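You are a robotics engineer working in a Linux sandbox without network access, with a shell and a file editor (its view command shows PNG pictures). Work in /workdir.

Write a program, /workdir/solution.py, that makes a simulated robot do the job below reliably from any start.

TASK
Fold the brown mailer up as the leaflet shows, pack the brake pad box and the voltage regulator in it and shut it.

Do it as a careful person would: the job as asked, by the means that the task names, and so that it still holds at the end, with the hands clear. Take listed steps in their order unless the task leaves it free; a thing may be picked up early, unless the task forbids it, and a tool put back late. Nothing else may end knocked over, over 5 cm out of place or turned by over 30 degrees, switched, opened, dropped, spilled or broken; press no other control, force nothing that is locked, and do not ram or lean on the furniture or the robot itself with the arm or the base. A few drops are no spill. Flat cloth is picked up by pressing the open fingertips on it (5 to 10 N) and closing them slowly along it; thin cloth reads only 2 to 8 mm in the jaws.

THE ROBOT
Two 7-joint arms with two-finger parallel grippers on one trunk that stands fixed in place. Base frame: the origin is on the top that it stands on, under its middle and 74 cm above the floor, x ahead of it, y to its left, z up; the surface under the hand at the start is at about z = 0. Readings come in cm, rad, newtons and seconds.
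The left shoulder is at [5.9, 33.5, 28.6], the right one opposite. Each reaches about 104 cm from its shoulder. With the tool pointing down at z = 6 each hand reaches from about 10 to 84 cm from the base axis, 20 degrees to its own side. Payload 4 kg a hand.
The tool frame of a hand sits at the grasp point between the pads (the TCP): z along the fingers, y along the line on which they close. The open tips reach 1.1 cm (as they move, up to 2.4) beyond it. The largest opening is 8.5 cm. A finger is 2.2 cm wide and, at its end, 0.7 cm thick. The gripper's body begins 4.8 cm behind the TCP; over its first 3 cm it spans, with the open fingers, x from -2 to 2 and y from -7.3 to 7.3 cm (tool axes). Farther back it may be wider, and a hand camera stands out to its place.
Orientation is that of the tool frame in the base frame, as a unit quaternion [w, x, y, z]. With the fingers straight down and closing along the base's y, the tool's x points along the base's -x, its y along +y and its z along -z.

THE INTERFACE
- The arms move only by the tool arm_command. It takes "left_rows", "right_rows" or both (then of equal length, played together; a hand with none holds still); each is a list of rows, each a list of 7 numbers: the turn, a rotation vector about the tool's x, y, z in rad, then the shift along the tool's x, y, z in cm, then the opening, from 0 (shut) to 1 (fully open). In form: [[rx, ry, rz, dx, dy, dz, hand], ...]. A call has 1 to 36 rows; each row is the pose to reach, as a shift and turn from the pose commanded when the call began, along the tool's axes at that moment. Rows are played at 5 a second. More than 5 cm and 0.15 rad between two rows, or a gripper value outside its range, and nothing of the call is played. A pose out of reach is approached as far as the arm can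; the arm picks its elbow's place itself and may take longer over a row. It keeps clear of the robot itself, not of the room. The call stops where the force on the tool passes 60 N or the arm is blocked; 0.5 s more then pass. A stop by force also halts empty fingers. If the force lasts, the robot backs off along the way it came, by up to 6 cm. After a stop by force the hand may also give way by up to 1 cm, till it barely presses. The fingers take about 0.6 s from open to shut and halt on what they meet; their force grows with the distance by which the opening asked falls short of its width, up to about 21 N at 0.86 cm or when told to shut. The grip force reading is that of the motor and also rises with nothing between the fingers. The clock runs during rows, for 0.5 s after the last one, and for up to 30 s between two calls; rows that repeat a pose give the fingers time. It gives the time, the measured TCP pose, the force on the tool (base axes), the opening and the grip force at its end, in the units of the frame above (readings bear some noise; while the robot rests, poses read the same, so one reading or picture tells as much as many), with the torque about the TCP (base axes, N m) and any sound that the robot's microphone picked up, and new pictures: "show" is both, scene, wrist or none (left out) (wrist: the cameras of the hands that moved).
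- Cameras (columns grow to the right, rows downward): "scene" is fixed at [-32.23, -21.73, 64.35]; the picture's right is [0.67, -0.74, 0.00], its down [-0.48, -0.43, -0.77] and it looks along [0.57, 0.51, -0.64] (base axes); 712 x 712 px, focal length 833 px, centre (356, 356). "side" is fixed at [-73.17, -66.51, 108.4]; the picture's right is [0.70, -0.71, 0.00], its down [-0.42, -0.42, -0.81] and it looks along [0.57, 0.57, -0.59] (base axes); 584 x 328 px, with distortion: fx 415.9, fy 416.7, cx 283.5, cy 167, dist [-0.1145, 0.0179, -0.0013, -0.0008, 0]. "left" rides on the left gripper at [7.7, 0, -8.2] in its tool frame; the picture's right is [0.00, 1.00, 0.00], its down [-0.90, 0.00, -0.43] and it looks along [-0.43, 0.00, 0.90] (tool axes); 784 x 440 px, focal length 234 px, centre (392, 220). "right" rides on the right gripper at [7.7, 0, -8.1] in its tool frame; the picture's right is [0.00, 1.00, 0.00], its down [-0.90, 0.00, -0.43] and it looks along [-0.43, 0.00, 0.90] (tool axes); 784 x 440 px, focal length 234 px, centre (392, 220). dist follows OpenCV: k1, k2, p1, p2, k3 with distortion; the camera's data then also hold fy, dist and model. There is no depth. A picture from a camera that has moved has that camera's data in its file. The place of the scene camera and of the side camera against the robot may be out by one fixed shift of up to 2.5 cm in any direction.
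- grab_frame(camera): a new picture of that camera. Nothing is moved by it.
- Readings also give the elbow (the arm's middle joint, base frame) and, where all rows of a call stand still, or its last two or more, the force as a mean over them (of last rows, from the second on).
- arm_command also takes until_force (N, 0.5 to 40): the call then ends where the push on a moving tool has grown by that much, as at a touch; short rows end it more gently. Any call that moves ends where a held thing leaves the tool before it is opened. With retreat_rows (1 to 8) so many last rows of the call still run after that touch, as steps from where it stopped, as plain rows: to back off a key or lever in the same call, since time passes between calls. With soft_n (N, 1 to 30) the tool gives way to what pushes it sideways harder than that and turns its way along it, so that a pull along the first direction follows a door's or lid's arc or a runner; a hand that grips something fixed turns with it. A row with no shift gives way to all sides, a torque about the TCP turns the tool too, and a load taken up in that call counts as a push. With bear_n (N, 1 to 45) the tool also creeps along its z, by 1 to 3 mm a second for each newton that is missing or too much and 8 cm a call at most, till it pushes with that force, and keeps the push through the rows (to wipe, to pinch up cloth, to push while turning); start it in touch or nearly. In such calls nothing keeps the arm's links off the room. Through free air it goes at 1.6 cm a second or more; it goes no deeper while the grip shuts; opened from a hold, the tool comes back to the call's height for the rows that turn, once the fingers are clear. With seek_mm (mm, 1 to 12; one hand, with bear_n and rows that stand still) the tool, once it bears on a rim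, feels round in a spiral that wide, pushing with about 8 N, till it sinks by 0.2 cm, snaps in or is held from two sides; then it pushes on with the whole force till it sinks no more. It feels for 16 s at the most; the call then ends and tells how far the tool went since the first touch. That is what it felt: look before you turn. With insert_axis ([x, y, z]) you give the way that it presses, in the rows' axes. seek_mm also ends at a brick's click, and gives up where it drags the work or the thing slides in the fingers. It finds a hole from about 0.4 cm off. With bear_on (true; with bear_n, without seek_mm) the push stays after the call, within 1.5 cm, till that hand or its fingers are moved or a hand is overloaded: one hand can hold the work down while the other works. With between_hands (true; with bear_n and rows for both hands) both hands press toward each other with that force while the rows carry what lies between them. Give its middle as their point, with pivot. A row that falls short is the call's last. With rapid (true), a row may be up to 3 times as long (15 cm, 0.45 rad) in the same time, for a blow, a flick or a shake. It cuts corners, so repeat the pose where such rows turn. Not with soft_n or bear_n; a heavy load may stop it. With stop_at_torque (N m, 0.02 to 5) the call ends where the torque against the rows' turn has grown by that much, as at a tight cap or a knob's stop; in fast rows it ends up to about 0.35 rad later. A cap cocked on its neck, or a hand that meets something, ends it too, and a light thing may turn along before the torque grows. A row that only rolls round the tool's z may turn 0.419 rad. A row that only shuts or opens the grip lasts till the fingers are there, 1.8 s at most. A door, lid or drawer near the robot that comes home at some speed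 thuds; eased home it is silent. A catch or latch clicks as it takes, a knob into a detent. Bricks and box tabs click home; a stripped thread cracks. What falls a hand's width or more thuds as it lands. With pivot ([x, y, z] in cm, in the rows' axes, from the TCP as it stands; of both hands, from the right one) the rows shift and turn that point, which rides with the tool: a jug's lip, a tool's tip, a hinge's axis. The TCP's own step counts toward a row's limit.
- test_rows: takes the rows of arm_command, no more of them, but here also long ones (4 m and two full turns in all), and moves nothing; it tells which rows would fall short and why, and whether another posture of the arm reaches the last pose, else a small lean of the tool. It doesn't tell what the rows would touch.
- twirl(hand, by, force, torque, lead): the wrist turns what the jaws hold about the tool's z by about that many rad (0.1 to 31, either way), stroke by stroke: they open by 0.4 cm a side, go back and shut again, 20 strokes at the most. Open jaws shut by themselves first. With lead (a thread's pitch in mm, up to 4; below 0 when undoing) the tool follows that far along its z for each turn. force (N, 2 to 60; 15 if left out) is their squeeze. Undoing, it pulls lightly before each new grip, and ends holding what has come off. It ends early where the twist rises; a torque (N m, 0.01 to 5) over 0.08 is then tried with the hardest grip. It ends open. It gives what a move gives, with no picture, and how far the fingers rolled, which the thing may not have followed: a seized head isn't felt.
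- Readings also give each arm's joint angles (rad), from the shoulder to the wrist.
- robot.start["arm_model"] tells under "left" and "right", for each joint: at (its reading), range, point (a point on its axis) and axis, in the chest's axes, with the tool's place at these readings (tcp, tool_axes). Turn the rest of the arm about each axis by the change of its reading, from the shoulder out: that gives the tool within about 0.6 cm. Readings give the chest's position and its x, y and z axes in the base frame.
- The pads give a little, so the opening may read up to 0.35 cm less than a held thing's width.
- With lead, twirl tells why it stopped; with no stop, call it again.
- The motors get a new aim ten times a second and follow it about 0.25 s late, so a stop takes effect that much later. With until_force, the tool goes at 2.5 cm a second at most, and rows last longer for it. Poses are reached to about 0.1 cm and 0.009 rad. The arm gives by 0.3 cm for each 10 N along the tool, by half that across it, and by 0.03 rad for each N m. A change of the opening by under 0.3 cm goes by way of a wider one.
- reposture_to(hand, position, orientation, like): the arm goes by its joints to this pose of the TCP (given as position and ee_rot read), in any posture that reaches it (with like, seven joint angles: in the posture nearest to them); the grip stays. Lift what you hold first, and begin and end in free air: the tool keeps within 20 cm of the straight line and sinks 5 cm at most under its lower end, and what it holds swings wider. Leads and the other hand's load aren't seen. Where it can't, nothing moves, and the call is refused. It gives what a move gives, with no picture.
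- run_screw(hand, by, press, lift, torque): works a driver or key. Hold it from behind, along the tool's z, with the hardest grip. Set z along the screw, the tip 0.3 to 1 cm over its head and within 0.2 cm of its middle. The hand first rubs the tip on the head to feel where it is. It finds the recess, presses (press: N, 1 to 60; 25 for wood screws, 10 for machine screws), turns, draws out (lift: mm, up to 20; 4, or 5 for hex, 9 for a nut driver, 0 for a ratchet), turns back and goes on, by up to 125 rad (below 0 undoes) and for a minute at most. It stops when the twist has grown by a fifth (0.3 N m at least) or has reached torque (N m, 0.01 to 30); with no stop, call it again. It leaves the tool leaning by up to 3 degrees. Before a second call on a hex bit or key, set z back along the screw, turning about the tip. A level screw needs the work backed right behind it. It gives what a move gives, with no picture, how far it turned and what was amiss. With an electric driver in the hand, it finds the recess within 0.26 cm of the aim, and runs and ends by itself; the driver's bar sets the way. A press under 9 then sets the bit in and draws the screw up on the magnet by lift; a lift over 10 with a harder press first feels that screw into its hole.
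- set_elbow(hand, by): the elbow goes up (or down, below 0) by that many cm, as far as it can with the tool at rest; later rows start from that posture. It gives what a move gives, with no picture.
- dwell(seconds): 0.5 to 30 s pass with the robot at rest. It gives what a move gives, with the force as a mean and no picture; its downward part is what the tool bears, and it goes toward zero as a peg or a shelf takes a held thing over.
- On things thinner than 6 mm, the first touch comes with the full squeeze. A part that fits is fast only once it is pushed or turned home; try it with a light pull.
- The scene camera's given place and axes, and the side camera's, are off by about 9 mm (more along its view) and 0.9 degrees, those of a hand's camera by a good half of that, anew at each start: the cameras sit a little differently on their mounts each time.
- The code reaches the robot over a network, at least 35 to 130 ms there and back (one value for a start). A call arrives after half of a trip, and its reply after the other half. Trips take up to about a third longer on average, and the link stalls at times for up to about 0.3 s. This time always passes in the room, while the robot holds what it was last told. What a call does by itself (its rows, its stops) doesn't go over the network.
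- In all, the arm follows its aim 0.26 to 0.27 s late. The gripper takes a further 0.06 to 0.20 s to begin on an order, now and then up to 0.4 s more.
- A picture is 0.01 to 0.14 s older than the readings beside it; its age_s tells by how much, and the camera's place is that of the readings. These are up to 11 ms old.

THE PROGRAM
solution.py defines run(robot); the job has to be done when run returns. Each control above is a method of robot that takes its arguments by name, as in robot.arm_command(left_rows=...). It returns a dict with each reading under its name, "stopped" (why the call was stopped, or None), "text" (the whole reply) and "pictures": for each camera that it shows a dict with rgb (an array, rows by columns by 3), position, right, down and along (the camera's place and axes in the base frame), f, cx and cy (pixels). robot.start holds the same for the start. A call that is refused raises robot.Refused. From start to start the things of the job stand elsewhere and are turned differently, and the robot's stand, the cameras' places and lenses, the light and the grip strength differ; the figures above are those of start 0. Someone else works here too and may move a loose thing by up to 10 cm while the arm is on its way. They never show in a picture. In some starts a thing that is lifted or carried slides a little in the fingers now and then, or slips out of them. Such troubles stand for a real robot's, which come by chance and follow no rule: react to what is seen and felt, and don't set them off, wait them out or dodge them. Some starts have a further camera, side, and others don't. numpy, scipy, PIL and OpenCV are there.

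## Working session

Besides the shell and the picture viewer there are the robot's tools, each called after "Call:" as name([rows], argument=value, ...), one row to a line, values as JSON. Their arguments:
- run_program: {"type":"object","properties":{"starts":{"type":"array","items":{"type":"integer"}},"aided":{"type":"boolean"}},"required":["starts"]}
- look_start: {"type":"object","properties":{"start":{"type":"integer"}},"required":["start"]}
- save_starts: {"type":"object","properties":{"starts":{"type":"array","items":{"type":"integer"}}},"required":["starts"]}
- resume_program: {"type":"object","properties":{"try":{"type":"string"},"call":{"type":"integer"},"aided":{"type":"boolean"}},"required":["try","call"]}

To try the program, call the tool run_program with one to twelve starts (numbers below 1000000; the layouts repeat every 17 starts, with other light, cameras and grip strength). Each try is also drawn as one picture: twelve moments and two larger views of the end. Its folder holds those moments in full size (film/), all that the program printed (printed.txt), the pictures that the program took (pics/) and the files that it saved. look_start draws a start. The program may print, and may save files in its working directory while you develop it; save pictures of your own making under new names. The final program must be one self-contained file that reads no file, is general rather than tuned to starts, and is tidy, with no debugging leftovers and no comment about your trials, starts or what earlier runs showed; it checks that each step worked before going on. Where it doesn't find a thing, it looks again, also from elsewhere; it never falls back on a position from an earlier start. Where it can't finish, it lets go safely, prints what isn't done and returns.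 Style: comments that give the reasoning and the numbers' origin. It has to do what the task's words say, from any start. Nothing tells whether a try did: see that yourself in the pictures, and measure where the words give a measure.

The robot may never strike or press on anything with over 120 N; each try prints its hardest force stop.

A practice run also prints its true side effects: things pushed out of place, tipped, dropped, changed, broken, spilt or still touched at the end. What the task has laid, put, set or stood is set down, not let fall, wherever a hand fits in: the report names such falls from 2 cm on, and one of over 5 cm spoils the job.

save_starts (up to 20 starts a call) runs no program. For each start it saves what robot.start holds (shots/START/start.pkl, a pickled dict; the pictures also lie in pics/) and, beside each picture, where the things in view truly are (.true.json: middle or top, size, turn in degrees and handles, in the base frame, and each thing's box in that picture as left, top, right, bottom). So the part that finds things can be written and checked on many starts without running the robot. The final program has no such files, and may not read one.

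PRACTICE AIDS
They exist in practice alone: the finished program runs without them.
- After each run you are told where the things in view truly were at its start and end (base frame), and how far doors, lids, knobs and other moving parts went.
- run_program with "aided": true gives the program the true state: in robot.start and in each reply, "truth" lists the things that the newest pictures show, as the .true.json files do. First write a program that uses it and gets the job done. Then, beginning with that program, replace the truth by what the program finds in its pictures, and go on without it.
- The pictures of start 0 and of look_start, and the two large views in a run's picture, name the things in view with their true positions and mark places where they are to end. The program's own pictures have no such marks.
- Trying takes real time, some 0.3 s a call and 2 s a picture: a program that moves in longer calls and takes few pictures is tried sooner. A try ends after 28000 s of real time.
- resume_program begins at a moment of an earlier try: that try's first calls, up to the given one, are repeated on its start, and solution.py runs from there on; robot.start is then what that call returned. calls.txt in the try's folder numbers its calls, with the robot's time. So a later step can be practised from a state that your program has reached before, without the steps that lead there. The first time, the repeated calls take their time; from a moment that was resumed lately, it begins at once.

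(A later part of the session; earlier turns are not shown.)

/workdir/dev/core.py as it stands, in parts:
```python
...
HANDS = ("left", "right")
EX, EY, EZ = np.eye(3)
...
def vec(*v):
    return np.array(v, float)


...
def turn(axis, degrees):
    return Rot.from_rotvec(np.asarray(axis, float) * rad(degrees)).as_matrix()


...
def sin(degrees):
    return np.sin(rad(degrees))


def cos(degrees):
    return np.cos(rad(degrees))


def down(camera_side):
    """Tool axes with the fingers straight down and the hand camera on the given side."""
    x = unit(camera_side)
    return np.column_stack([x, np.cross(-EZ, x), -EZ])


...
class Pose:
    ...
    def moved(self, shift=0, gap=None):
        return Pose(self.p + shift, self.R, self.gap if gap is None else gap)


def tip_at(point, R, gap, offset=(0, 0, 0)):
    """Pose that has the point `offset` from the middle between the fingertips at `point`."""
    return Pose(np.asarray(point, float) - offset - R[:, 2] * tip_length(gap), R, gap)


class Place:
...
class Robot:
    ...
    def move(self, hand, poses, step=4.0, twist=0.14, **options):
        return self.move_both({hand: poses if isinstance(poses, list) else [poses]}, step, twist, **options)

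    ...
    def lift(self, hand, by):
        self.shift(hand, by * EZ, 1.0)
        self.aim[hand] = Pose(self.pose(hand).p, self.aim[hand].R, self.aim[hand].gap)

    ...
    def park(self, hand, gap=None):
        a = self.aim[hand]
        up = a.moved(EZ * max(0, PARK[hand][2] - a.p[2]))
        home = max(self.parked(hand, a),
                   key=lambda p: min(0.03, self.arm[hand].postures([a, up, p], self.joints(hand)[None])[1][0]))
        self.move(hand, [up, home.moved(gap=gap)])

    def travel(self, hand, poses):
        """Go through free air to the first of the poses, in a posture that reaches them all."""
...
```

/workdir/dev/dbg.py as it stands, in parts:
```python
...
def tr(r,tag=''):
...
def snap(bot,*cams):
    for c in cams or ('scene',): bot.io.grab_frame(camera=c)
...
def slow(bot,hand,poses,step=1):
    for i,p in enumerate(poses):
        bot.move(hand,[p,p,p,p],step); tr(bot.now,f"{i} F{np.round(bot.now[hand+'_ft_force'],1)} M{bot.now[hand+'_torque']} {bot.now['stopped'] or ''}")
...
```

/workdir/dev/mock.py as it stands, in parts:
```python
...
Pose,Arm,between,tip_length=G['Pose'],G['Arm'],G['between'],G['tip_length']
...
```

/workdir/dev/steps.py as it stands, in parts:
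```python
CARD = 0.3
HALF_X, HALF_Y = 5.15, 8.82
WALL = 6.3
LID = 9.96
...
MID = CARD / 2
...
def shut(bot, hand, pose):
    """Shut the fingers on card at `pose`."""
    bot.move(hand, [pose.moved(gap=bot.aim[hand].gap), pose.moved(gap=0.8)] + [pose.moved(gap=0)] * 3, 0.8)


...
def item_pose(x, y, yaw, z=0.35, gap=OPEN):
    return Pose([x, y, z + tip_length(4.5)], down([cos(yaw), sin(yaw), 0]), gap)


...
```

View /tmp/v.png

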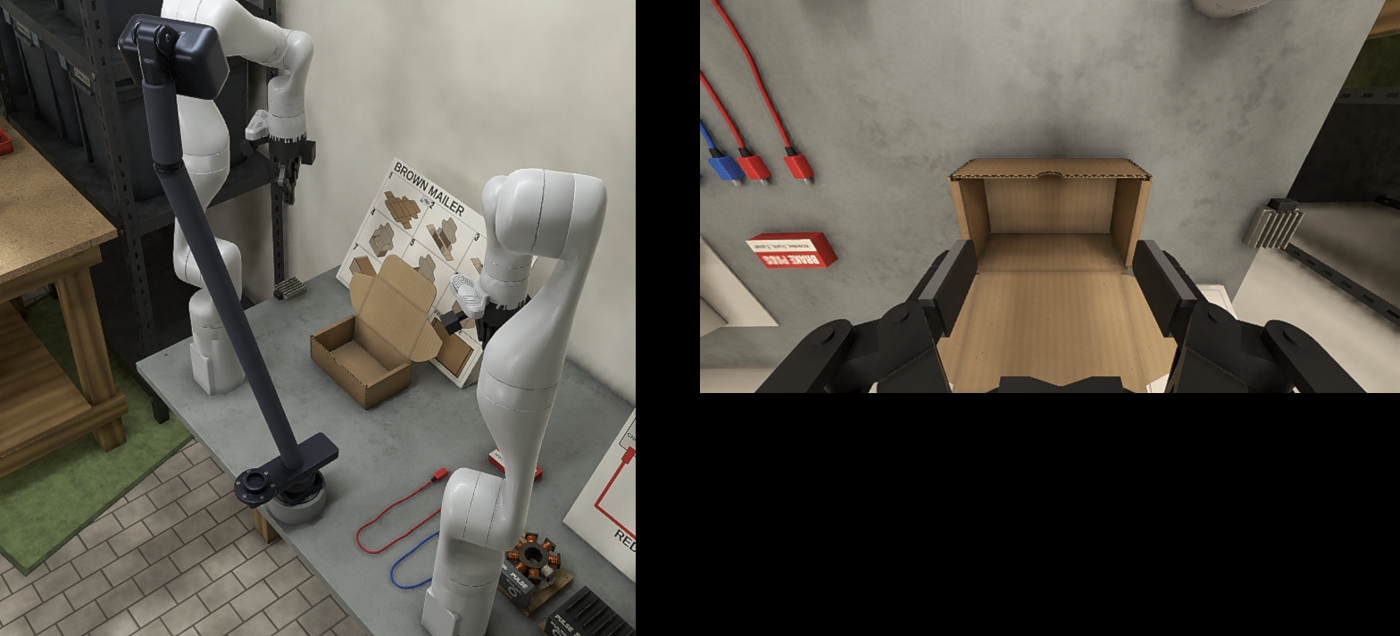

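```bash
cd /workdir/dev; cat >> steps.py <<'EOF'


def pack(bot, box, hand, a, width, side):
    R = turn(side * EX, 22) @ down(-EX)
    edge = vec(0.45, side * 1.5, CARD + 0.05)
    b = box(Pose(edge + side * width / 2 * R[:, 1] - a.p[2] * R[:, 2], R, 0))
    high = b.moved(8.5 * EZ)
    bot.travel(hand, [a.moved(4 * EZ), a, a.moved(10 * EZ), high, b])
    bot.move(hand, [a] + [a.moved(gap=0)] * 3, 1.5)
    bot.move(hand, [a.moved(10 * EZ, 0), high], 2.5)
    bot.move(hand, [high] * 12); tr(bot.now, bot.now[hand + '_ft_force']); snap(bot, hand)
    bot.move(hand, [b], 0.7); tr(bot.now, bot.now[hand + '_ft_force'])
    loose = b.moved(side * 0.4 * b.R[:, 1], width + 1.2)
    bot.move(hand, [b.moved(gap=width - 0.5), loose, loose, loose], 1)
    bot.move(hand, loose.moved(-9 * b.R[:, 2]), 1); tr(bot.now)
    bot.park(hand)


def lid_point(lid, u, back=88):
    way = lambda a: vec(cos(a), 0, sin(a))
    return vec(HALF_X, 0, MID) + WALL * way(back) + u * way(lid)


def tuck_grip(side, lid, tuck, back=88, gap=0):
    way = vec(cos(lid + tuck), 0, sin(lid + tuck))
    R = np.column_stack([way, np.cross(-side * EY, way), -side * EY])
    return tip_at(lid_point(lid, LID, back) + 4.0 * way + side * 4.4 * EY, R, 0).moved(gap=gap)


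def wing_path(side, lid):
    out, up = side * EY, vec(cos(lid), 0, sin(lid))
    inward = vec(-sin(lid), 0, cos(lid))
    R = np.column_stack([up, np.cross(-out, up), -out])
    hinge = lid_point(lid, 5.8) + 7.7 * out
    jaws = lambda a, b, y: tip_at(hinge + (a + b) / 2 * inward + y * out, R, a - b)
    tip = lambda a, y: jaws(a, a, y)
    sweep = [tip(-1.8, 8), tip(-1.8, 4.2), tip(0.6, 4.1), tip(2, 3.5), tip(3, 2.2)]
    squeeze = [jaws(3.0, 3.0, 0.4), jaws(2.6, -1.5, 0.4), jaws(2.6, -1.5, -0.8), jaws(2.4, -0.5, -2), jaws(2.0, -0.3, -3.3), jaws(1.0, -0.2, -3.5), jaws(0.3, 0.3, -3.5)]
    leave = [jaws(1.1, -0.3, -3.5)] * 4 + [jaws(4.5, -0.4, -3.0), jaws(5.6, -0.4, -0.5), jaws(5.6, -0.4, 3)]
    return sweep, squeeze, leave


def wings(bot, box, lid0=65):
    lid = 80
    first = box(tuck_grip(-1, lid0, 0, 83, 5.5))
    paths = {h: [box(p) for p in wing_path(s, lid)] for h, s in (('left', 1), ('right', -1))}
    hold = {h: box(tuck_grip(s, lid, 0)) for h, s in (('left', 1), ('right', -1))}
    bot.travel('right', [first.moved(-6 * first.R[:, 2]), first, hold['right']] + sum(paths['right'], []))
    shut(bot, 'right', first); tr(bot.now, bot.now['right_gripper_width'])
    bot.move('right', hold['right'], 1); tr(bot.now)
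    bot.travel('left', sum(paths['left'], []) + [hold['left'], box(tuck_grip(1, 100, 45)), box(tuck_grip(1, 120, 92))])
    for hand in HANDS:
        sweep, squeeze, leave = paths[hand]
        bot.move(hand, sweep, 0.8); tr(bot.now); snap(bot)
        bot.move(hand, squeeze + squeeze[-1:] * 3, 0.35); tr(bot.now, bot.now[hand + '_gripper_width'])
        bot.move(hand, leave, 0.4); tr(bot.now)
        if hand == 'left':
            g = hold['left'].moved(gap=3)
            bot.move('left', [g.moved(-6.5 * g.R[:, 2]), g], 1.5)
            shut(bot, 'left', g); tr(bot.now, bot.now['left_gripper_width'])
            g = hold['right'].moved(gap=3)
            bot.move('right', [g, g, g, g.moved(-11 * g.R[:, 2])], 1.5)
    bot.park('right')


def close_lid(bot, box):
    def fork(lid, tuck, a=4.0, b=3.5, clear=0.0):
        way = lambda a: vec(cos(a), 0, sin(a))
        p = lid_point(lid, LID - a, 90) + (MID + clear) * way(lid - 90) - EY
        q = lid_point(lid, LID, 90) + b * way(lid + tuck) + (MID + clear) * way(lid + tuck - 90) - EY
        d = p - q
        R = turn(EY, -np.degrees(np.arctan2(d[2], d[0]))) @ down(-EY)
        return box(tip_at((p + q) / 2, R, np.linalg.norm(d)))

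    bot.move('left', box([tuck_grip(1, l, t, 90) for l, t in zip(np.linspace(80, 120, 12), np.linspace(0, 92, 12))]), 1); tr(bot.now)
    wide = fork(120, 92, clear=0.7)
    way_in = [fork(120, 96), fork(125, 105), fork(132, 110), fork(140, 112), fork(147, 112), fork(152, 110), fork(156, 107)]
    over = [fork(156, 90), fork(156, 60, 3.5, 3), fork(156, 30, 3, 2.5), fork(156, 0, 2.5, 2), fork(156, 0, 2.0, -1.99)]
    home = [fork(l, 0, 2.0, -1.99) for l in (162, 168, 174, 178)]
    bot.travel('right', [wide.moved(-5 * wide.R[:, 2]), wide] + way_in + over + home)
    bot.move('right', [wide, fork(120, 92, clear=0.1)], 0.7); tr(bot.now); snap(bot)
    g = bot.aim['left'].moved(gap=1.2)
    bot.move('left', [g] * 4 + [g.moved(-8 * g.R[:, 2])], 1); tr(bot.now)
    slow(bot, 'right', way_in); snap(bot, 'scene', 'left')
    bot.move('right', over, 0.5); tr(bot.now)
    slow(bot, 'right', home)
    bot.move('right', [home[-1]] * 8, bear_n=10); tr(bot.now); snap(bot)
    bot.lift('right', 4); tr(bot.now)
    bot.park('right'); tr(bot.now); snap(bot, 'scene', 'left')
EOF
cat > m2.py <<'EOF'
def go(bot,box,reg,brake):
    bot.park('right')
    pack(bot,box,'left',item_pose(*reg,0.6),4.4,1)
    pack(bot,box,'right',item_pose(*brake,0.6),4.8,-1)
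    snap(bot)
    wings(bot,box)
def run(robot):
    bot=Robot(robot)
    go(bot,Place(28.2,17.3,-1.1),(32,46,180),(35,-18.1,90))
def dry(robot):
    bot=Robot(robot)
    go(bot,Place(28.2,17.3,-1.1),(32,46,180),(35,-18.1,90))
    close_lid(bot,Place(28.2,17.3,-1.1))
EOF
./B m2.py; python3 mock.py 7
```

```text
6 pack:503<go:585<dry:594 | left IK 0.09 [-1.3  0.5 -1.   2.2  0.6  0.7  3. ][32. 46. 13.]
23 park:208<pack:509<go:586 | right IK 0.09 [1.2 1.  0.  0.6 0.1 1.9 1.9][29. 18. 24.]
57 slow:262<close_lid:577<dry:595 | right robot 1.01 forearm/mast[25. 16. 11.]
58 slow:262<close_lid:577<dry:595 | right robot -1.20 forearm/mast[25. 16. 10.]
69 park:208<close_lid:582<dry:595 | right IK 0.07 [ 1.3  0.2  0.7  1.9  3.  -1.1  0.6][ 33. -10.  24.]
calls 71 time 173
```

Call:
resume_program(try="034_start7", call=220, aided=true)

```text
start 7: the program ran to its end; ended at 789 s after 44 calls; force stops 0; side effects: returns flap is still touched; picture: runs/035_start7/film.png
truly, at the start (base frame, cm): brown mailer middle [9.0, 14.6, 0.2], turned -91.0 degrees; brake pad box middle [27.0, -3.2, 0.9], turned -22.0 degrees; brown mailer inside top [9.4, 14.6, 0.3], turned -91.0 degrees; voltage regulator middle [26.6, 44.3, 0.9], turned 151.0 degrees; mailer leaflet middle [50.0, 21.8, 13.3], turned -89.0 degrees; brown mailer tuck flap middle [33.2, 14.2, 0.2], turned to -0.0 degrees (shut 90.0, open 0.0); brown mailer right lid wing middle [25.3, 4.3, 0.2], turned to 0.0 degrees (shut 90.0, open 0.0); brown mailer lid middle [25.5, 14.3, 0.2], turned to -0.0 degrees (shut 90.0, open 0.0); brown mailer left lid wing middle [25.6, 24.3, 0.2], turned to 0.0 degrees (shut 90.0, open 0.0); brown mailer back wall middle [17.3, 14.5, 0.2], turned to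 -0.0 degrees (shut 90.0, open 0.0); brown mailer right back ear middle [17.0, 3.7, 0.2], turned to 0.0 degrees (shut 90.0, open 0.0); red plug middle [23.2, -11.4, 0.7], turned -90.0 degrees; brown mailer left back ear middle [17.4, 25.2, 0.2], turned to 0.0 degrees (shut 90.0, open 0.0); red plug middle [23.2, -16.6, 0.7], turned -90.0 degrees; blue plug middle [23.2, -19.9, 0.7], turned -90.0 degrees
truly, at the end (base frame, cm): brown mailer middle [28.2, 17.3, 0.2], turned -91.0 degrees; brake pad box middle [28.6, 13.7, 1.2], turned -2.0 degrees; brown mailer inside top [28.6, 17.3, 0.3], turned -91.0 degrees; voltage regulator middle [28.6, 20.8, 1.2], turned 179.0 degrees; brown mailer tuck flap middle [35.9, 17.1, 19.0], turned to 1.3 degrees (shut 90.0, open 0.0); brown mailer left lid wing middle [32.4, 24.4, 11.8], turned to 101.5 degrees (shut 90.0, open 0.0); brown mailer lid middle [34.4, 17.1, 11.4], turned to -9.9 degrees (shut 90.0, open 0.0); brown mailer left wall top middle [28.3, 25.8, 6.5], turned to 89.2 degrees (shut 90.0, open 0.0); brown mailer right lid wing middle [32.1, 9.9, 11.8], turned to 101.4 degrees (shut 90.0, open 0.0); brown mailer back wall middle [33.4, 17.2, 3.3], turned to 88.6 degrees (shut 90.0, open 0.0); brown mailer left inner wall middle [28.3, 25.4, 3.4], turned to 90.1 degrees (shut 90.0, open 0.0); brown mailer left outer wall middle [28.3, 26.1, 3.4], turned to 89.5 degrees (shut 90.0, open 0.0); mailer leaflet middle [51.7, 22.1, 13.3], turned -93.0 degrees; brown mailer left front ear middle [25.3, 25.8, 3.3], turned to 89.4 degrees (shut 90.0, open 0.0); brown mailer right wall top middle [28.0, 8.7, 6.5], turned to 89.4 degrees (shut 90.0, open 0.0); brown mailer front wall middle [22.9, 17.4, 3.3], turned to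 88.4 degrees (shut 90.0, open 0.0)
truly, parts that move: brown mailer tuck flap turns from 90 (shut) to 0 (open) degrees: -0 at the start, -3.5 to 3.2 on the way, 1.3 at the end; brown mailer right lid wing turns from 90 (shut) to 0 (open) degrees: 0 at the start, -1.3 to 172 on the way, 101.4 at the end; brown mailer lid turns from 90 (shut) to 0 (open) degrees: -0 at the start, -19 to -0 on the way, -9.9 at the end; brown mailer left lid wing turns from 90 (shut) to 0 (open) degrees: 0 at the start, -0.2 to 172 on the way, 101.5 at the end; brown mailer back wall turns from 90 (shut) to 0 (open) degrees: -0 at the start, -0 to 88.6 on the way, 88.6 at the end; brown mailer right back ear turns from 90 (shut) to 0 (open) degrees: 0 at the start, 0 to 100.7 on the way, 89.4 at the end; brown mailer left back ear turns from 90 (shut) to 0 (open) degrees: 0 at the start, 0 to 89.4 on the way, 89.4 at the end; brown mailer left wall top turns from 90 (shut) to 0 (open) degrees: 89.5 at the start, 89.2 to 89.5 on the way, 89.2 at the end
```

```bash
cd /workdir/dev; ./LS | sed -E 's/ [lr][FBOTI]e?=[0-9]+//g'; ./V p5 p4 p3 p2 p1 f11
```

```text
035_start7
travel left room 0.12 [-1.6 0.5 -1.6 2. 0.6 1.2 2.9] [ 0.6 0.7 -0.3 2.2 0.7 0.7 1.7]
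TR [0.9, -0.8, -0.2] 657.1 ([28.2, 17.3, 0.2], -1.1, 0) F=88 B=83 L=-18 T=-4
TR [-0.3, -0.1, 0.8] 660.6 ([28.2, 17.3, 0.2], -1.2, 0) F=88 B=83 L=-18
TR 664.8 ([28.2, 17.3, 0.2], -1.2, 0) F=88 B=83 L=-18 T=-4 rW=-1
TR [0.4, 0.3, 0.4] 686.0 ([28.2, 17.3, 0.2], -1.2, 0) F=88 B=83 L=-18 T=-4 rW=-1
TR [1.3, 0.3, -1.3] 689.5 ([28.2, 17.3, 0.2], -1.2, 0) F=88 B=83 L=-18
TR 693.8 ([28.2, 17.3, 0.2], -1.1, 0) F=88 B=83 L=-18 T=-4 rW=-1
TR 0.27 713.8 ([28.2, 17.3, 0.2], -1.3, 0) B=83 L=-19 T=1 rW=-1
TR 715.5 ([28.2, 17.3, 0.2], -1.2, 0) F=88 B=88 L=-9 T=1 rW=-1
travel left room 0.14 [-1.3 1.1 -0.5 1.5 2.7 -1.9 -0.8] [-1.1 1.3 -0.3 2.2 2.6 -1.1 2.1]
TR 735.0 ([27.6, 16.9, 0.2], 0.5, 0) B=88 L=-12 T=3 lW=51 rW=-1
TR 0.78 747.5 ([28.2, 17.2, 0.2], -0.8, 0) F=88 B=88 L=-9 lW=172 rW=-1
TR 753.4 ([28.2, 17.2, 0.2], -0.7, 0) B=88 L=-9 T=1 lW=102 rW=-1
TR 0.26 758.5 ([28.1, 17.2, 0.2], -1.1, 0) B=88 L=-10 T=1 lW=102 rW=-1
TR 768.1 ([27.6, 17.6, 0.2], -2.9, 0) B=89 L=-12 T=3 lW=102 rW=52
TR 0.8 780.7 ([28.1, 17.4, 0.2], -1.6, 0) F=88 B=89 L=-10 T=1 lW=102 rW=172
TR 786.4 ([28.2, 17.3, 0.2], -1.3, 0) B=89 L=-10 T=1 lW=102 rW=101
['035_start7/pics/283_left.png', '035_start7/pics/295_right.png', '035_start7/pics/300_scene.png', '035_start7/pics/311_scene.png', '035_start7/pics/318_scene.png', '035_start7/film/11_789s.png']
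```

View /tmp/v.png

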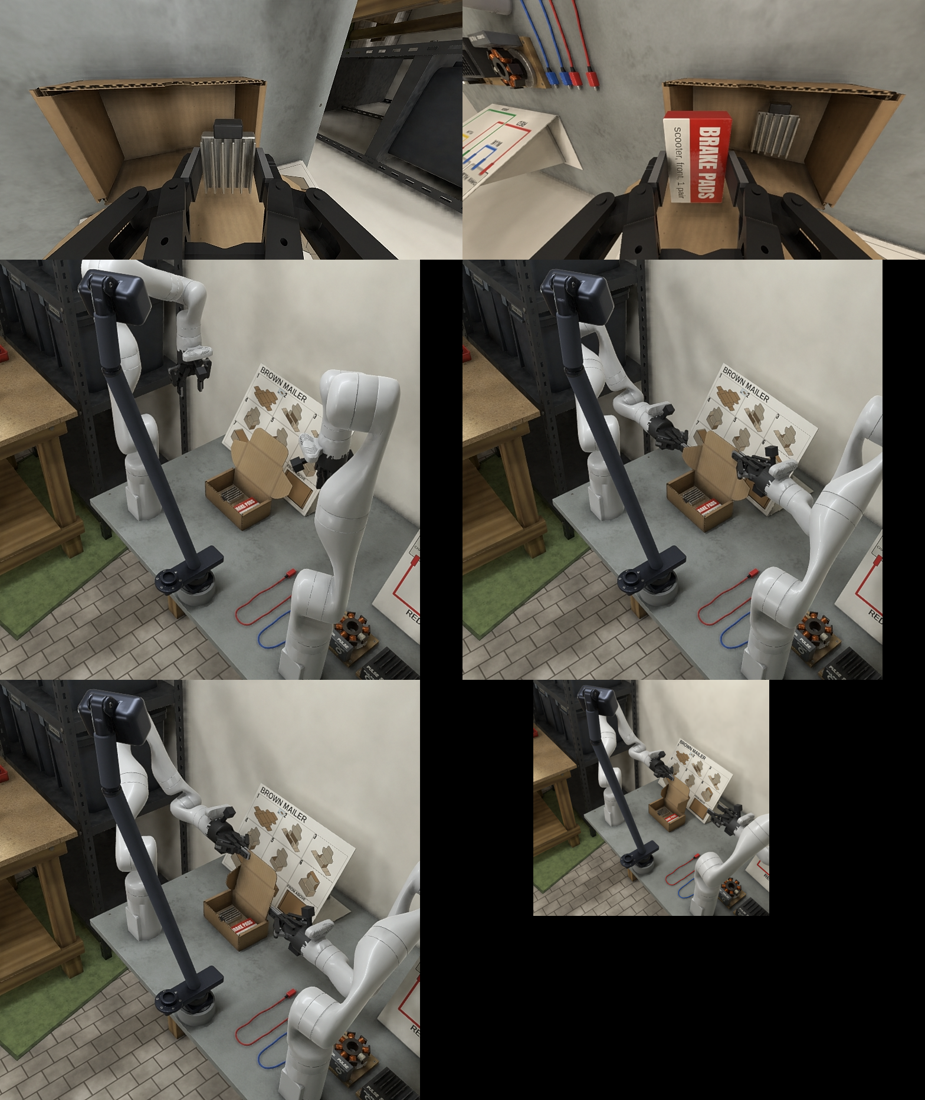

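```bash
cd /workdir/dev
python3 - <<'EOF'
s=open('steps.py').read()
s=s.replace("fork(147, 112), fork(152, 110), fork(156, 107)]","fork(147, 112, 4.5), fork(152, 110, 5.2), fork(156, 107, 5.8)]").replace("over = [fork(156, 90),","over = [fork(156, 90, 5),")
open('steps.py','w').write(s)
EOF
cat > m2.py <<'EOF'
def run(robot):
    bot=Robot(robot)
    close_lid(bot,Place(28.2,17.3,-1.1))
def dry(robot):
    bot=Robot(robot)
    wings(bot,Place(28.2,17.3,-1.1))
    close_lid(bot,Place(28.2,17.3,-1.1))
EOF
./B m2.py; python3 mock.py 7; tail -2 ../runs/035_start7/calls.txt
```

```text
45 park:208<close_lid:582<dry:589 | right IK 0.07 [ 1.3  0.2  0.7  1.9  3.  -1.1  0.6][ 33. -10.  24.]
calls 47 time 116
263 786.4 s arm_command
264 788.5 s arm_command
```

Call:
resume_program(try="035_start7", call=264, aided=true)

```text
start 7: the program ran to its end; ended at 832 s after 27 calls; force stops 0; side effects: none; picture: runs/036_start7/film.png
truly, at the start (base frame, cm): brown mailer middle [9.0, 14.6, 0.2], turned -91.0 degrees; brake pad box middle [27.0, -3.2, 0.9], turned -22.0 degrees; brown mailer inside top [9.4, 14.6, 0.3], turned -91.0 degrees; voltage regulator middle [26.6, 44.3, 0.9], turned 151.0 degrees; mailer leaflet middle [50.0, 21.8, 13.3], turned -89.0 degrees; brown mailer tuck flap middle [33.2, 14.2, 0.2], turned to -0.0 degrees (shut 90.0, open 0.0); brown mailer right lid wing middle [25.3, 4.3, 0.2], turned to 0.0 degrees (shut 90.0, open 0.0); brown mailer lid middle [25.5, 14.3, 0.2], turned to -0.0 degrees (shut 90.0, open 0.0); brown mailer left lid wing middle [25.6, 24.3, 0.2], turned to 0.0 degrees (shut 90.0, open 0.0); brown mailer back wall middle [17.3, 14.5, 0.2], turned to -0.0 degrees (shut 90.0, open 0.0); brown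 mailer right back ear middle [17.0, 3.7, 0.2], turned to 0.0 degrees (shut 90.0, open 0.0); red plug middle [23.2, -11.4, 0.7], turned -90.0 degrees; brown mailer left back ear middle [17.4, 25.2, 0.2], turned to 0.0 degrees (shut 90.0, open 0.0); red plug middle [23.2, -16.6, 0.7], turned -90.0 degrees; blue plug middle [23.2, -19.9, 0.7], turned -90.0 degrees
truly, at the end (base frame, cm): brown mailer middle [27.2, 17.1, 0.2], turned -91.0 degrees; brake pad box middle [27.6, 13.4, 1.2], turned -2.0 degrees; brown mailer inside top [27.6, 17.1, 0.3], turned -91.0 degrees; voltage regulator middle [27.7, 20.6, 1.2], turned 178.0 degrees; brown mailer left wall top middle [27.4, 25.6, 6.5], turned to 89.0 degrees (shut 90.0, open 0.0); brown mailer left lid wing middle [27.1, 24.3, 7.7], turned to 100.9 degrees (shut 90.0, open 0.0); brown mailer left outer wall middle [27.4, 25.9, 3.3], turned to 89.6 degrees (shut 90.0, open 0.0); brown mailer left inner wall middle [27.4, 25.2, 3.4], turned to 90.3 degrees (shut 90.0, open 0.0); brown mailer tuck flap middle [21.6, 17.2, 12.3], turned to 45.1 degrees (shut 90.0, open 0.0); brown mailer lid middle [28.3, 17.1, 9.5], turned to 50.7 degrees (shut 90.0, open 0.0); brown mailer front wall middle [22.0, 17.2, 3.3], turned to 88.4 degrees (shut 90.0, open 0.0); brown mailer back wall middle [32.3, 17.0, 3.3], turned to 91.2 degrees (shut 90.0, open 0.0); brown mailer right lid wing middle [26.7, 9.5, 7.7], turned to 94.0 degrees (shut 90.0, open 0.0); brown mailer right wall top middle [27.0, 8.6, 6.5], turned to 89.2 degrees (shut 90.0, open 0.0); red plug middle [23.2, -11.4, 0.7], turned -90.0 degrees; brown mailer right inner wall middle [27.0, 8.9, 3.4], turned to 90.1 degrees (shut 90.0, open 0.0)
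truly, parts that move: brown mailer tuck flap turns from 90 (shut) to 0 (open) degrees: -0 at the start, -3.5 to 97.9 on the way, 45.1 at the end; brown mailer right lid wing turns from 90 (shut) to 0 (open) degrees: 0 at the start, -1.2 to 172 on the way, 94 at the end; brown mailer lid turns from 90 (shut) to 0 (open) degrees: -0 at the start, -18.8 to 85.5 on the way, 50.7 at the end; brown mailer left lid wing turns from 90 (shut) to 0 (open) degrees: 0 at the start, -0.1 to 172 on the way, 100.9 at the end; brown mailer back wall turns from 90 (shut) to 0 (open) degrees: -0 at the start, -0 to 91.2 on the way, 91.2 at the end; brown mailer right back ear turns from 90 (shut) to 0 (open) degrees: 0 at the start, 0 to 89.5 on the way, 89.5 at the end; brown mailer left back ear turns from 90 (shut) to 0 (open) degrees: 0 at the start, 0 to 89.5 on the way, 89.5 at the end; brown mailer right wall top turns from 90 (shut) to 0 (open) degrees: 89.5 at the start, 89.2 to 89.5 on the way, 89.2 at the end
```

```bash
cd /workdir/dev; ./LS | sed -E 's/ [lr][FBOTI]e?=[0-9]+//g'; ./V p6 p5 p4 p3 p2 p1
```

```text
036_start7
TR 788.9 ([28.0, 17.0, 0.2], -0.9, 0) F=88 B=91 L=28 T=93 lW=101 rW=94
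travel right room 0.2 [ 0.8 0.3 0.3 1.7 2.8 -1.3 1. ] [ 1.4 0.8 0.4 1.5 2.8 -1. 0.7]
TR 800.0 ([28.1, 17.0, 0.2], -0.8, 0) F=88 B=91 L=28 T=93 lW=101 rW=94
TR 803.4 ([28.8, 17.0, 0.2], -2.0, 0) F=88 B=91 L=32 T=79 lW=101 rW=94
TR 0 F[-0.9 0.6 3. ] M[-0.02, 0.09, -0.02] 804.9 ([28.8, 17.0, 0.2], -2.0, 0) F=88 B=91 L=32 T=84 lW=101 rW=94
TR 1 F[-0.6 0. 3.1] M[0.0, 0.07, 0.01] 806.6 ([28.8, 17.0, 0.2], -2.0, 0) F=88 B=91 L=36 T=93 lW=101 rW=94
TR 2 F[-1. 0.3 2. ] M[0.0, 0.08, 0.0] 808.3 ([28.8, 17.0, 0.2], -1.6, 0) F=88 B=91 L=42 T=97 lW=101 rW=94
TR 3 F[-1.3 -0.5 2.1] M[0.02, 0.05, -0.02] 810.0 ([29.0, 17.0, 0.2], -1.9, 0) F=88 B=91 L=51 T=98 lW=101 rW=94
TR 4 F[1.4 1.2 1.8] M[0.05, -0.08, -0.04] 811.6 ([29.2, 17.0, 0.2], -1.2, 0) F=88 B=91 L=58 T=93 lW=101 rW=94
TR 5 F[-2.9 0.8 3.2] M[-0.01, -0.06, -0.02] 813.1 ([29.6, 17.0, 0.2], -1.2, 0) F=88 B=91 L=65 T=81 lW=101 rW=94
TR 6 F[-1.3 -0.9 1.6] M[-0.02, 0.06, -0.01] 814.6 ([29.9, 17.0, 0.2], -0.9, 0) F=88 B=91 L=72 T=69 lW=101 rW=94
TR 818.6 ([27.3, 17.1, 0.2], -1.3, 0) F=88 B=91 L=61 T=56 lW=101 rW=94
TR 0 F[1.3 0.2 0.9] M[0.0, -0.03, 0.03] 820.1 ([27.2, 17.1, 0.2], -1.2, 0) F=88 B=91 L=68 T=56 lW=101 rW=94
TR 1 F[0.4 0.4 1.2] M[0.01, -0.01, 0.0] 821.5 ([27.2, 17.1, 0.2], -1.2, 0) F=88 B=91 L=75 T=56 lW=101 rW=94
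TR 2 F[ 1.4 -0.8 1.3] M[-0.02, -0.04, -0.03] 823.0 ([27.2, 17.1, 0.2], -1.2, 0) F=88 B=91 L=82 T=56 lW=101 rW=94
TR 3 F[ 1.2 -0.2 4.2] M[0.0, 0.02, -0.02] 824.5 ([27.2, 17.1, 0.2], -1.2, 0) F=88 B=91 L=85 T=48 lW=101 rW=94
TR 826.8 ([27.2, 17.1, 0.2], -1.2, 0) F=88 B=91 L=86 T=40 lW=101 rW=94
TR 828.4 ([27.2, 17.1, 0.2], -1.2, 0) F=88 B=91 L=61 T=45 lW=101 rW=94
TR 831.2 ([27.2, 17.1, 0.2], -1.1, 0) F=88 B=91 L=51 T=45 lW=101 rW=94
['036_start7/pics/330_scene.png', '036_start7/pics/339_scene.png', '036_start7/pics/340_left.png', '036_start7/pics/347_scene.png', '036_start7/pics/350_scene.png', '036_start7/pics/351_left.png']
```

View /tmp/v.png

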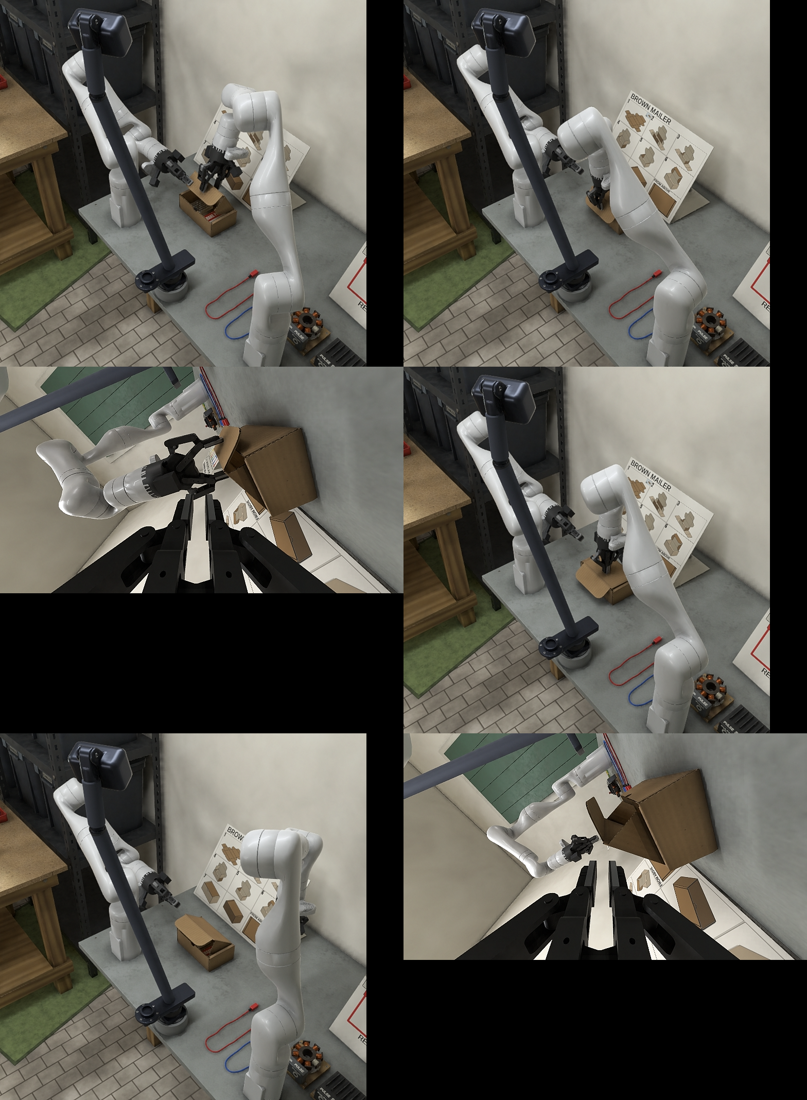

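```bash
cd /workdir/dev; python3 - <<'EOF'
s=open('steps.py').read()
i=s.index("def close_lid")
s=s[:i]+'''def close_lid(bot, box):
    def fork(lid, tuck, a=4.0, b=4.7, clear=0.0):
        way = lambda a: vec(cos(a), 0, sin(a))
        p = lid_point(lid, LID - a, 91) + (MID + clear) * way(lid - 90)
        q = lid_point(lid, LID, 91) + b * way(lid + tuck) + (MID + clear) * way(lid + tuck - 90)
        d = p - q
        R = turn(EY, -np.degrees(np.arctan2(d[2], d[0]))) @ down(-EY)
        return box(tip_at((p + q) / 2, R, np.linalg.norm(d)))

    bot.move('left', box([tuck_grip(1, l, t, 90) for l, t in zip(np.linspace(80, 122, 12), np.linspace(0, 90, 12))]), 1); tr(bot.now)
    wide = fork(120, 92, clear=0.7)
    way_in = [fork(120, 96), fork(123, 105), fork(130, 111), fork(140, 113), fork(147, 113, 4.5), fork(152, 110, 5.2, 4.2), fork(156, 106, 5.8, 3.4)]
    over = [fork(156, 90, 5, 3.4), fork(156, 60, 3.5, 3), fork(156, 30, 3, 2.5), fork(156, 0, 2.5, 2), fork(156, 0, 2.0, -1.99)]
    home = [fork(l, 0, 2.0, -1.99) for l in (162, 168, 174, 178)]
    bot.travel('right', [wide.moved(-5 * wide.R[:, 2]), wide] + way_in + over + home)
    bot.move('right', [wide, fork(120, 92, clear=0.05)], 0.7); tr(bot.now); snap(bot)
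    g = bot.aim['left']
    g = g.moved(0.3 * box.R @ vec(cos(122), 0, sin(122)), 0.8)
    bot.move('left', [g] * 4, 1); tr(bot.now)
    bot.move('left', g.moved(-8 * g.R[:, 2]), 1); tr(bot.now)
    slow(bot, 'right', way_in); snap(bot, 'left')
    bot.move('right', over, 0.5); tr(bot.now)
    slow(bot, 'right', home)
    bot.move('right', [home[-1]] * 8, bear_n=10); tr(bot.now)
    bot.lift('right', 4); tr(bot.now)
    bot.park('right'); tr(bot.now); snap(bot, 'scene', 'left')
'''
open('steps.py','w').write(s)
EOF
./B m2.py; python3 mock.py 7
```

```text
32 slow:262<close_lid:579<dry:591 | right robot 0.48 forearm/mast[26. 17. 11.]
33 slow:262<close_lid:579<dry:591 | right robot -1.45 forearm/mast[25. 17. 10.]
44 park:208<close_lid:584<dry:591 | right IK 0.07 [ 1.3  0.2  0.7  1.9  3.  -1.1  0.6][ 33. -10.  24.]
calls 46 time 117
```

Call:
resume_program(try="035_start7", call=264, aided=true)

```text
start 7: the program ran to its end; ended at 835 s after 26 calls; force stops 0; side effects: returns lid is still touched; returns flap is still touched; picture: runs/037_start7/film.png
truly, at the start (base frame, cm): brown mailer middle [9.0, 14.6, 0.2], turned -91.0 degrees; brake pad box middle [27.0, -3.2, 0.9], turned -22.0 degrees; brown mailer inside top [9.4, 14.6, 0.3], turned -91.0 degrees; voltage regulator middle [26.6, 44.3, 0.9], turned 151.0 degrees; mailer leaflet middle [50.0, 21.8, 13.3], turned -89.0 degrees; brown mailer tuck flap middle [33.2, 14.2, 0.2], turned to -0.0 degrees (shut 90.0, open 0.0); brown mailer right lid wing middle [25.3, 4.3, 0.2], turned to 0.0 degrees (shut 90.0, open 0.0); brown mailer lid middle [25.5, 14.3, 0.2], turned to -0.0 degrees (shut 90.0, open 0.0); brown mailer left lid wing middle [25.6, 24.3, 0.2], turned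 to 0.0 degrees (shut 90.0, open 0.0); brown mailer back wall middle [17.3, 14.5, 0.2], turned to -0.0 degrees (shut 90.0, open 0.0); brown mailer right back ear middle [17.0, 3.7, 0.2], turned to 0.0 degrees (shut 90.0, open 0.0); red plug middle [23.2, -11.4, 0.7], turned -90.0 degrees; brown mailer left back ear middle [17.4, 25.2, 0.2], turned to 0.0 degrees (shut 90.0, open 0.0); red plug middle [23.2, -16.6, 0.7], turned -90.0 degrees; blue plug middle [23.2, -19.9, 0.7], turned -90.0 degrees
truly, at the end (base frame, cm): brown mailer middle [31.8, -9.5, 8.6], turned -119.0 degrees; brake pad box middle [30.3, -12.8, 9.8], turned -29.0 degrees; voltage regulator middle [34.7, -7.0, 10.0], turned 151.0 degrees; brown mailer tuck flap middle [32.7, -10.1, 24.5], turned to 115.3 degrees (shut 90.0, open 0.0); brown mailer lid middle [35.0, -11.3, 20.8], turned to -10.2 degrees (shut 90.0, open 0.0); brown mailer left lid wing middle [36.5, -3.9, 20.7], turned to 101.0 degrees (shut 90.0, open 0.0); brown mailer right lid wing middle [29.4, -16.8, 20.7], turned to 94.0 degrees (shut 90.0, open 0.0); brown mailer back wall middle [35.7, -11.7, 12.7], turned to 90.8 degrees (shut 90.0, open 0.0); brown mailer left wall top middle [34.9, -1.5, 14.9], turned to 88.8 degrees (shut 90.0, open 0.0); brown mailer right wall top middle [26.7, -16.4, 14.8], turned to 89.0 degrees (shut 90.0, open 0.0); brown mailer left inner wall middle [35.2, -2.1, 11.8], turned to 90.6 degrees (shut 90.0, open 0.0); brown mailer right inner wall middle [27.4, -16.4, 11.8], turned to 90.4 degrees (shut 90.0, open 0.0); brown mailer front wall middle [26.8, -6.8, 10.7], turned to 88.3 degrees (shut 90.0, open 0.0); brown mailer left outer wall middle [35.5, -1.5, 11.8], turned to 89.6 degrees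 (shut 90.0, open 0.0); brown mailer right outer wall middle [27.0, -17.0, 11.8], turned to 89.6 degrees (shut 90.0, open 0.0); red plug middle [23.2, -11.4, 0.7], turned -90.0 degrees
truly, parts that move: brown mailer tuck flap turns from 90 (shut) to 0 (open) degrees: -0 at the start, -0 to 115.3 on the way, 115.3 at the end; brown mailer right lid wing turns from 90 (shut) to 0 (open) degrees: 0 at the start, 0 to 94.2 on the way, 94 at the end; brown mailer lid turns from 90 (shut) to 0 (open) degrees: -0 at the start, -10.2 to 76.2 on the way, -10.2 at the end; brown mailer left lid wing turns from 90 (shut) to 0 (open) degrees: 0 at the start, 0 to 101.3 on the way, 101 at the end; brown mailer back wall turns from 90 (shut) to 0 (open) degrees: -0 at the start, -0 to 91.2 on the way, 90.8 at the end; brown mailer right back ear turns from 90 (shut) to 0 (open) degrees: 0 at the start, 0 to 0 on the way, 0 at the end; brown mailer left back ear turns from 90 (shut) to 0 (open) degrees: 0 at the start, 0 to 0 on the way, 0 at the end; brown mailer left wall top turns from 90 (shut) to 0 (open) degrees: 89.2 at the start, 88.8 to 89.2 on the way, 88.8 at the end
```

```bash
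cd /workdir/dev; ./LS | sed -E 's/ [lr][FBOTI]e?=[0-9]+//g'; ./V p4 p3 p2 p1
```

```text
037_start7
TR 788.9 ([28.0, 17.1, 0.2], -0.9, 0) F=88 B=91 L=30 T=91 lW=101 rW=94
travel right room 0.16 [ 0.9 0.3 0.4 1.8 2.9 -1.2 0.8] [ 1.4 0.8 0.4 1.5 2.8 -1. 0.6]
TR 800.5 ([28.1, 17.1, 0.2], -0.8, 0) F=88 B=91 L=30 T=91 lW=101 rW=94
TR 802.2 ([28.5, 17.0, 0.2], -1.8, 0) F=88 B=91 L=33 T=82 lW=101 rW=94
TR 804.6 ([28.6, 17.1, 0.2], -1.5, 0) F=88 B=91 L=33 T=82 lW=101 rW=94
TR 0 F[-0.8 -0.1 2.1] M[0.01, 0.03, 0.07] 806.7 ([28.6, 17.0, 0.2], -1.3, 0) F=88 B=91 L=30 T=89 lW=101 rW=94
TR 1 F[0.3 0.1 2. ] M[0.01, 0.1, 0.02] 808.9 ([28.5, 17.0, 0.2], -1.1, 0) F=88 B=91 L=35 T=97 lW=101 rW=94
TR 2 F[0.9 0.4 1.3] M[0.03, 0.04, 0.0] 811.2 ([28.6, 17.0, 0.2], -1.8, 0) F=88 B=91 L=39 T=104 lW=101 rW=94
TR 3 F[-1.6 -0.2 3.3] M[0.03, 0.02, 0.0] 813.3 ([28.7, 17.0, 0.2], -1.3, 0) F=88 B=91 L=50 T=105 lW=101 rW=94
TR 4 F[ 0. -2.3 14.7] M[-0.06, -1.05, -0.01] 815.4 ([28.6, 17.0, 0.2], -1.8, 0) F=88 B=91 L=44 T=96 lW=101 rW=94
TR 5 F[-3.3 -4.4 18.2] M[-0.13, -1.22, -0.06] 816.9 ([28.7, 17.1, 0.6], -1.5, 5) F=88 B=91 L=52 T=84 lW=101 rW=94
TR 6 F[-1. -2.7 15.2] M[-0.08, -1.14, -0.2] 818.5 ([28.9, 17.1, 1.4], -2.0, 15) F=88 B=91 L=65 T=68 lW=101 rW=94
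TR 822.2 ([28.3, 17.1, 1.6], -1.2, 17) F=88 B=91 L=50 T=46 lW=101 rW=94
TR 0 F[ 4.5 -3.6 23.6] M[-0.14, -2.09, -0.02] 823.7 ([28.3, 17.2, 1.9], -1.6, 20) F=88 B=91 L=59 T=46 lW=101 rW=94
TR 1 F[ 3.8 -2. 22.7] M[-0.07, -2.0, -0.16] 825.2 ([28.3, 17.2, 2.0], -1.9, 21) F=88 B=91 L=66 T=46 lW=101 rW=94
TR 2 F[ 2.9 -1.2 19.3] M[-0.05, -1.8, -0.18] 826.6 ([28.3, 17.2, 2.0], -1.9, 21) F=88 B=91 L=72 T=46 lW=101 rW=94
TR 3 F[ 3.9 -0.6 19.1] M[-0.08, -1.71, -0.15] 828.1 ([28.3, 17.2, 2.1], -1.9, 22) F=88 B=91 L=76 T=46 lW=101 rW=94
TR 830.4 ([28.1, 17.2, 1.7], -1.7, 17) F=88 B=91 L=69 T=48 lW=101 rW=94
TR 831.9 ([24.2, 17.0, 0.2], -1.9, 0) F=88 B=91 L=8 T=106 lW=101 rW=94
TR 834.9 ([31.8, -9.6, 8.7], -28.8, 11) F=88 B=91 L=-10 T=115 lW=101 rW=94
['037_start7/pics/331_scene.png', '037_start7/pics/341_left.png', '037_start7/pics/350_scene.png', '037_start7/pics/351_left.png']
```

View /tmp/v.png

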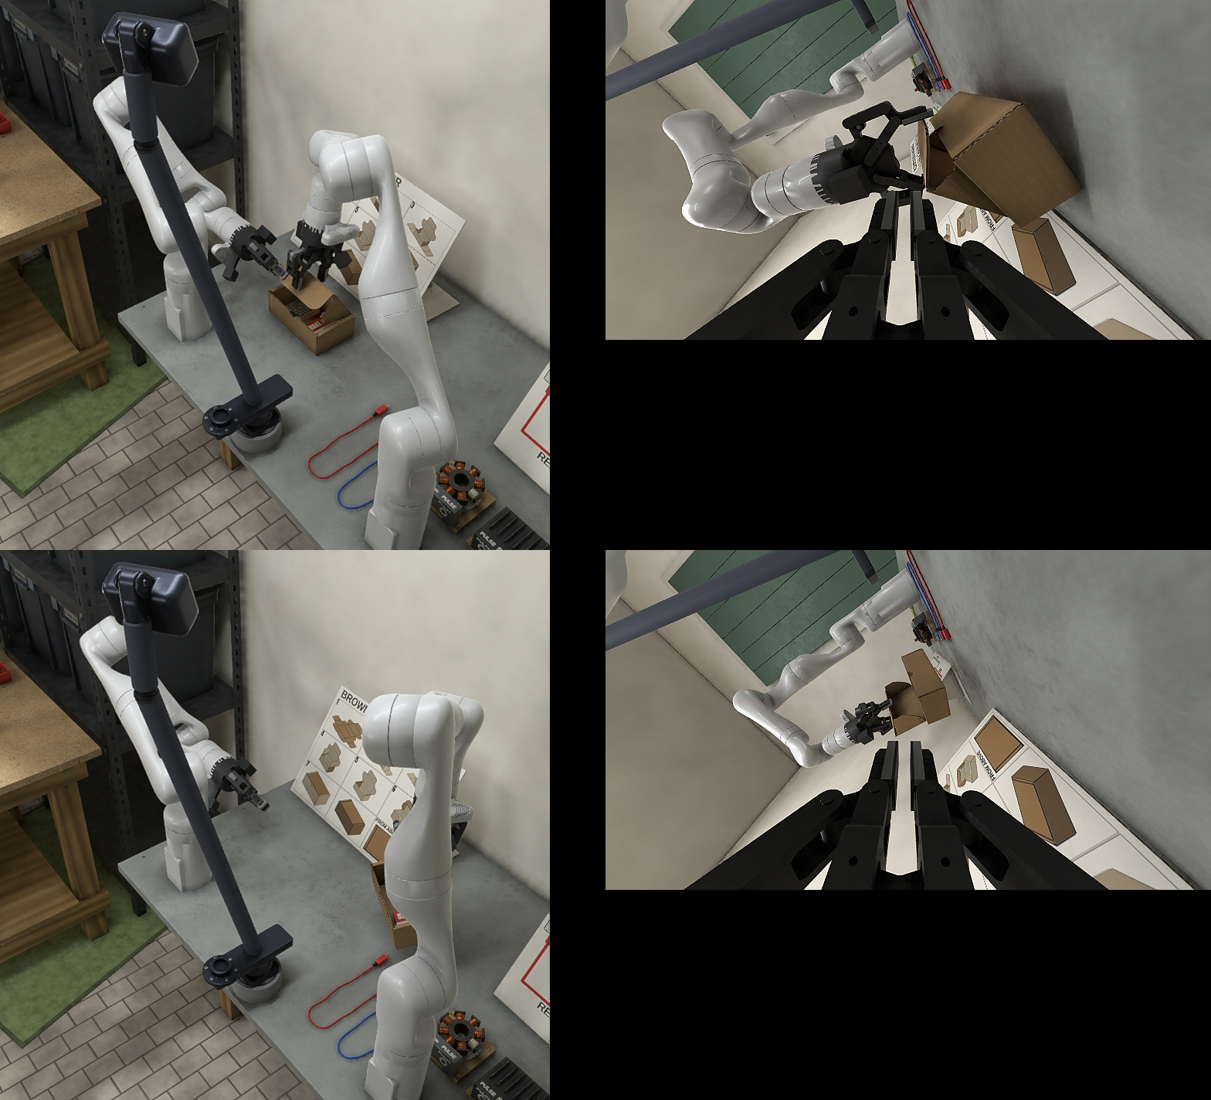

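```bash
cd /workdir/dev; ./L | grep " go r" | sed -n 4,14p | cut -c1-330; python3 -c "
from PIL import Image
a=Image.open('/workdir/runs/037_start7/pics/341_left.png').crop((280,60,640,320)).resize((1080,780),Image.LANCZOS); a.save('/tmp/v.png')"
```

```text
 go r 800.5 [27.6 17.4 14.1] err [0.04 0.07 0.07] 0.001 F [-0.4, -0.1, -0.9] w 6.34 other [-0.2 -0.1 0.1] [-1. -0. 2.] q [ 1.2 0.8 0.3 1.3 2.8 -1.2 0.7] 
 go r 806.7 [27.6 17.4 14. ] err [0.02 0.05 0.11] 0.004 F [-0.8, -0.1, 2.1] w 6.13 other [0.1 0.1 0.1] [-0. 0. 1.] q [ 1.3 0.8 0.3 1.3 2.8 -1.2 0.7] 
 go r 808.9 [27.3 17.3 13.6] err [-0.01 0.01 0.11] 0.005 F [0.3, 0.1, 2.0] w 5.69 other [0.1 0.1 0.1] [ 1. -1. -0.] q [ 1.5 0.7 0.5 1.4 2.8 -1.1 0.7] 
 go r 811.2 [26.6 17.4 12.7] err [0.03 0.03 0.13] 0.004 F [0.9, 0.4, 1.3] w 5.37 other [0.1 0.1 0.1] [ 0. -0. 1.] q [ 1.7 0.8 0.7 1.5 2.8 -1. 0.6] 
 go r 813.3 [25.6 17.4 11.4] err [0.01 0.04 0.08] 0.009 F [-1.6, -0.2, 3.3] w 5.25 other [0.1 0.1 0.1] [0. 0. 0.] q [ 1.9 0.8 0.8 1.6 2.9 -0.8 0.4] 
 go r 815.4 [25.7 17.4 10.9] err [0.26 0.06 0.65] 0.033 F [0.0, -2.3, 14.7] w 6.52 other [0.1 0.1 0.1] [ 1. -0. 0.] q [ 1.9 0.8 0.7 1.6 3.1 -0.8 0.2] 
 go r 816.9 [25.8 17.5 10.7] err [0.01 0.12 0.93] 0.042 F [-3.3, -4.4, 18.2] w 7.17 other [0.1 0.1 0.1] [-0. -0. -0.] q [ 1.8 0.8 0.7 1.6 2.9 -0.8 0.4] 
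 go r 818.5 [26.4 17.5 10.5] err [0.25 0.15 0.89] 0.042 F [-1.0, -2.7, 15.2] w 7.92 other [0.1 0.1 0.1] [-0. 0. 1.] q [ 1.7 0.8 0.7 1.5 2.8 -0.9 0.6] 
 go r 822.2 [27.8 17.4 13.7] err [0.75 0.13 1.71] 0.079 F [4.9, -3.5, 27.3] w 8.73 other [0.1 0.1 0.1] [ 0. -1. 1.] q [ 1.2 0.9 0.5 1.2 2.5 -1.4 0.9] 
 go r 823.7 [27.3 17.6 12.8] err [0.86 0.22 1.51] 0.078 F [4.5, -3.6, 23.6] w 8.73 other [0.1 0.1 0.1] [1. 0. 0.] q [ 1.3 0.8 0.5 1.3 2.6 -1.3 0.8] 
 go r 825.2 [26.7 17.6 12. ] err [0.74 0.25 1.43] 0.072 F [3.8, -2.0, 22.7] w 8.73 other [0.1 0.1 0.1] [1. 0. 0.] q [ 1.4 0.8 0.5 1.4 2.6 -1.2 0.8] 
```

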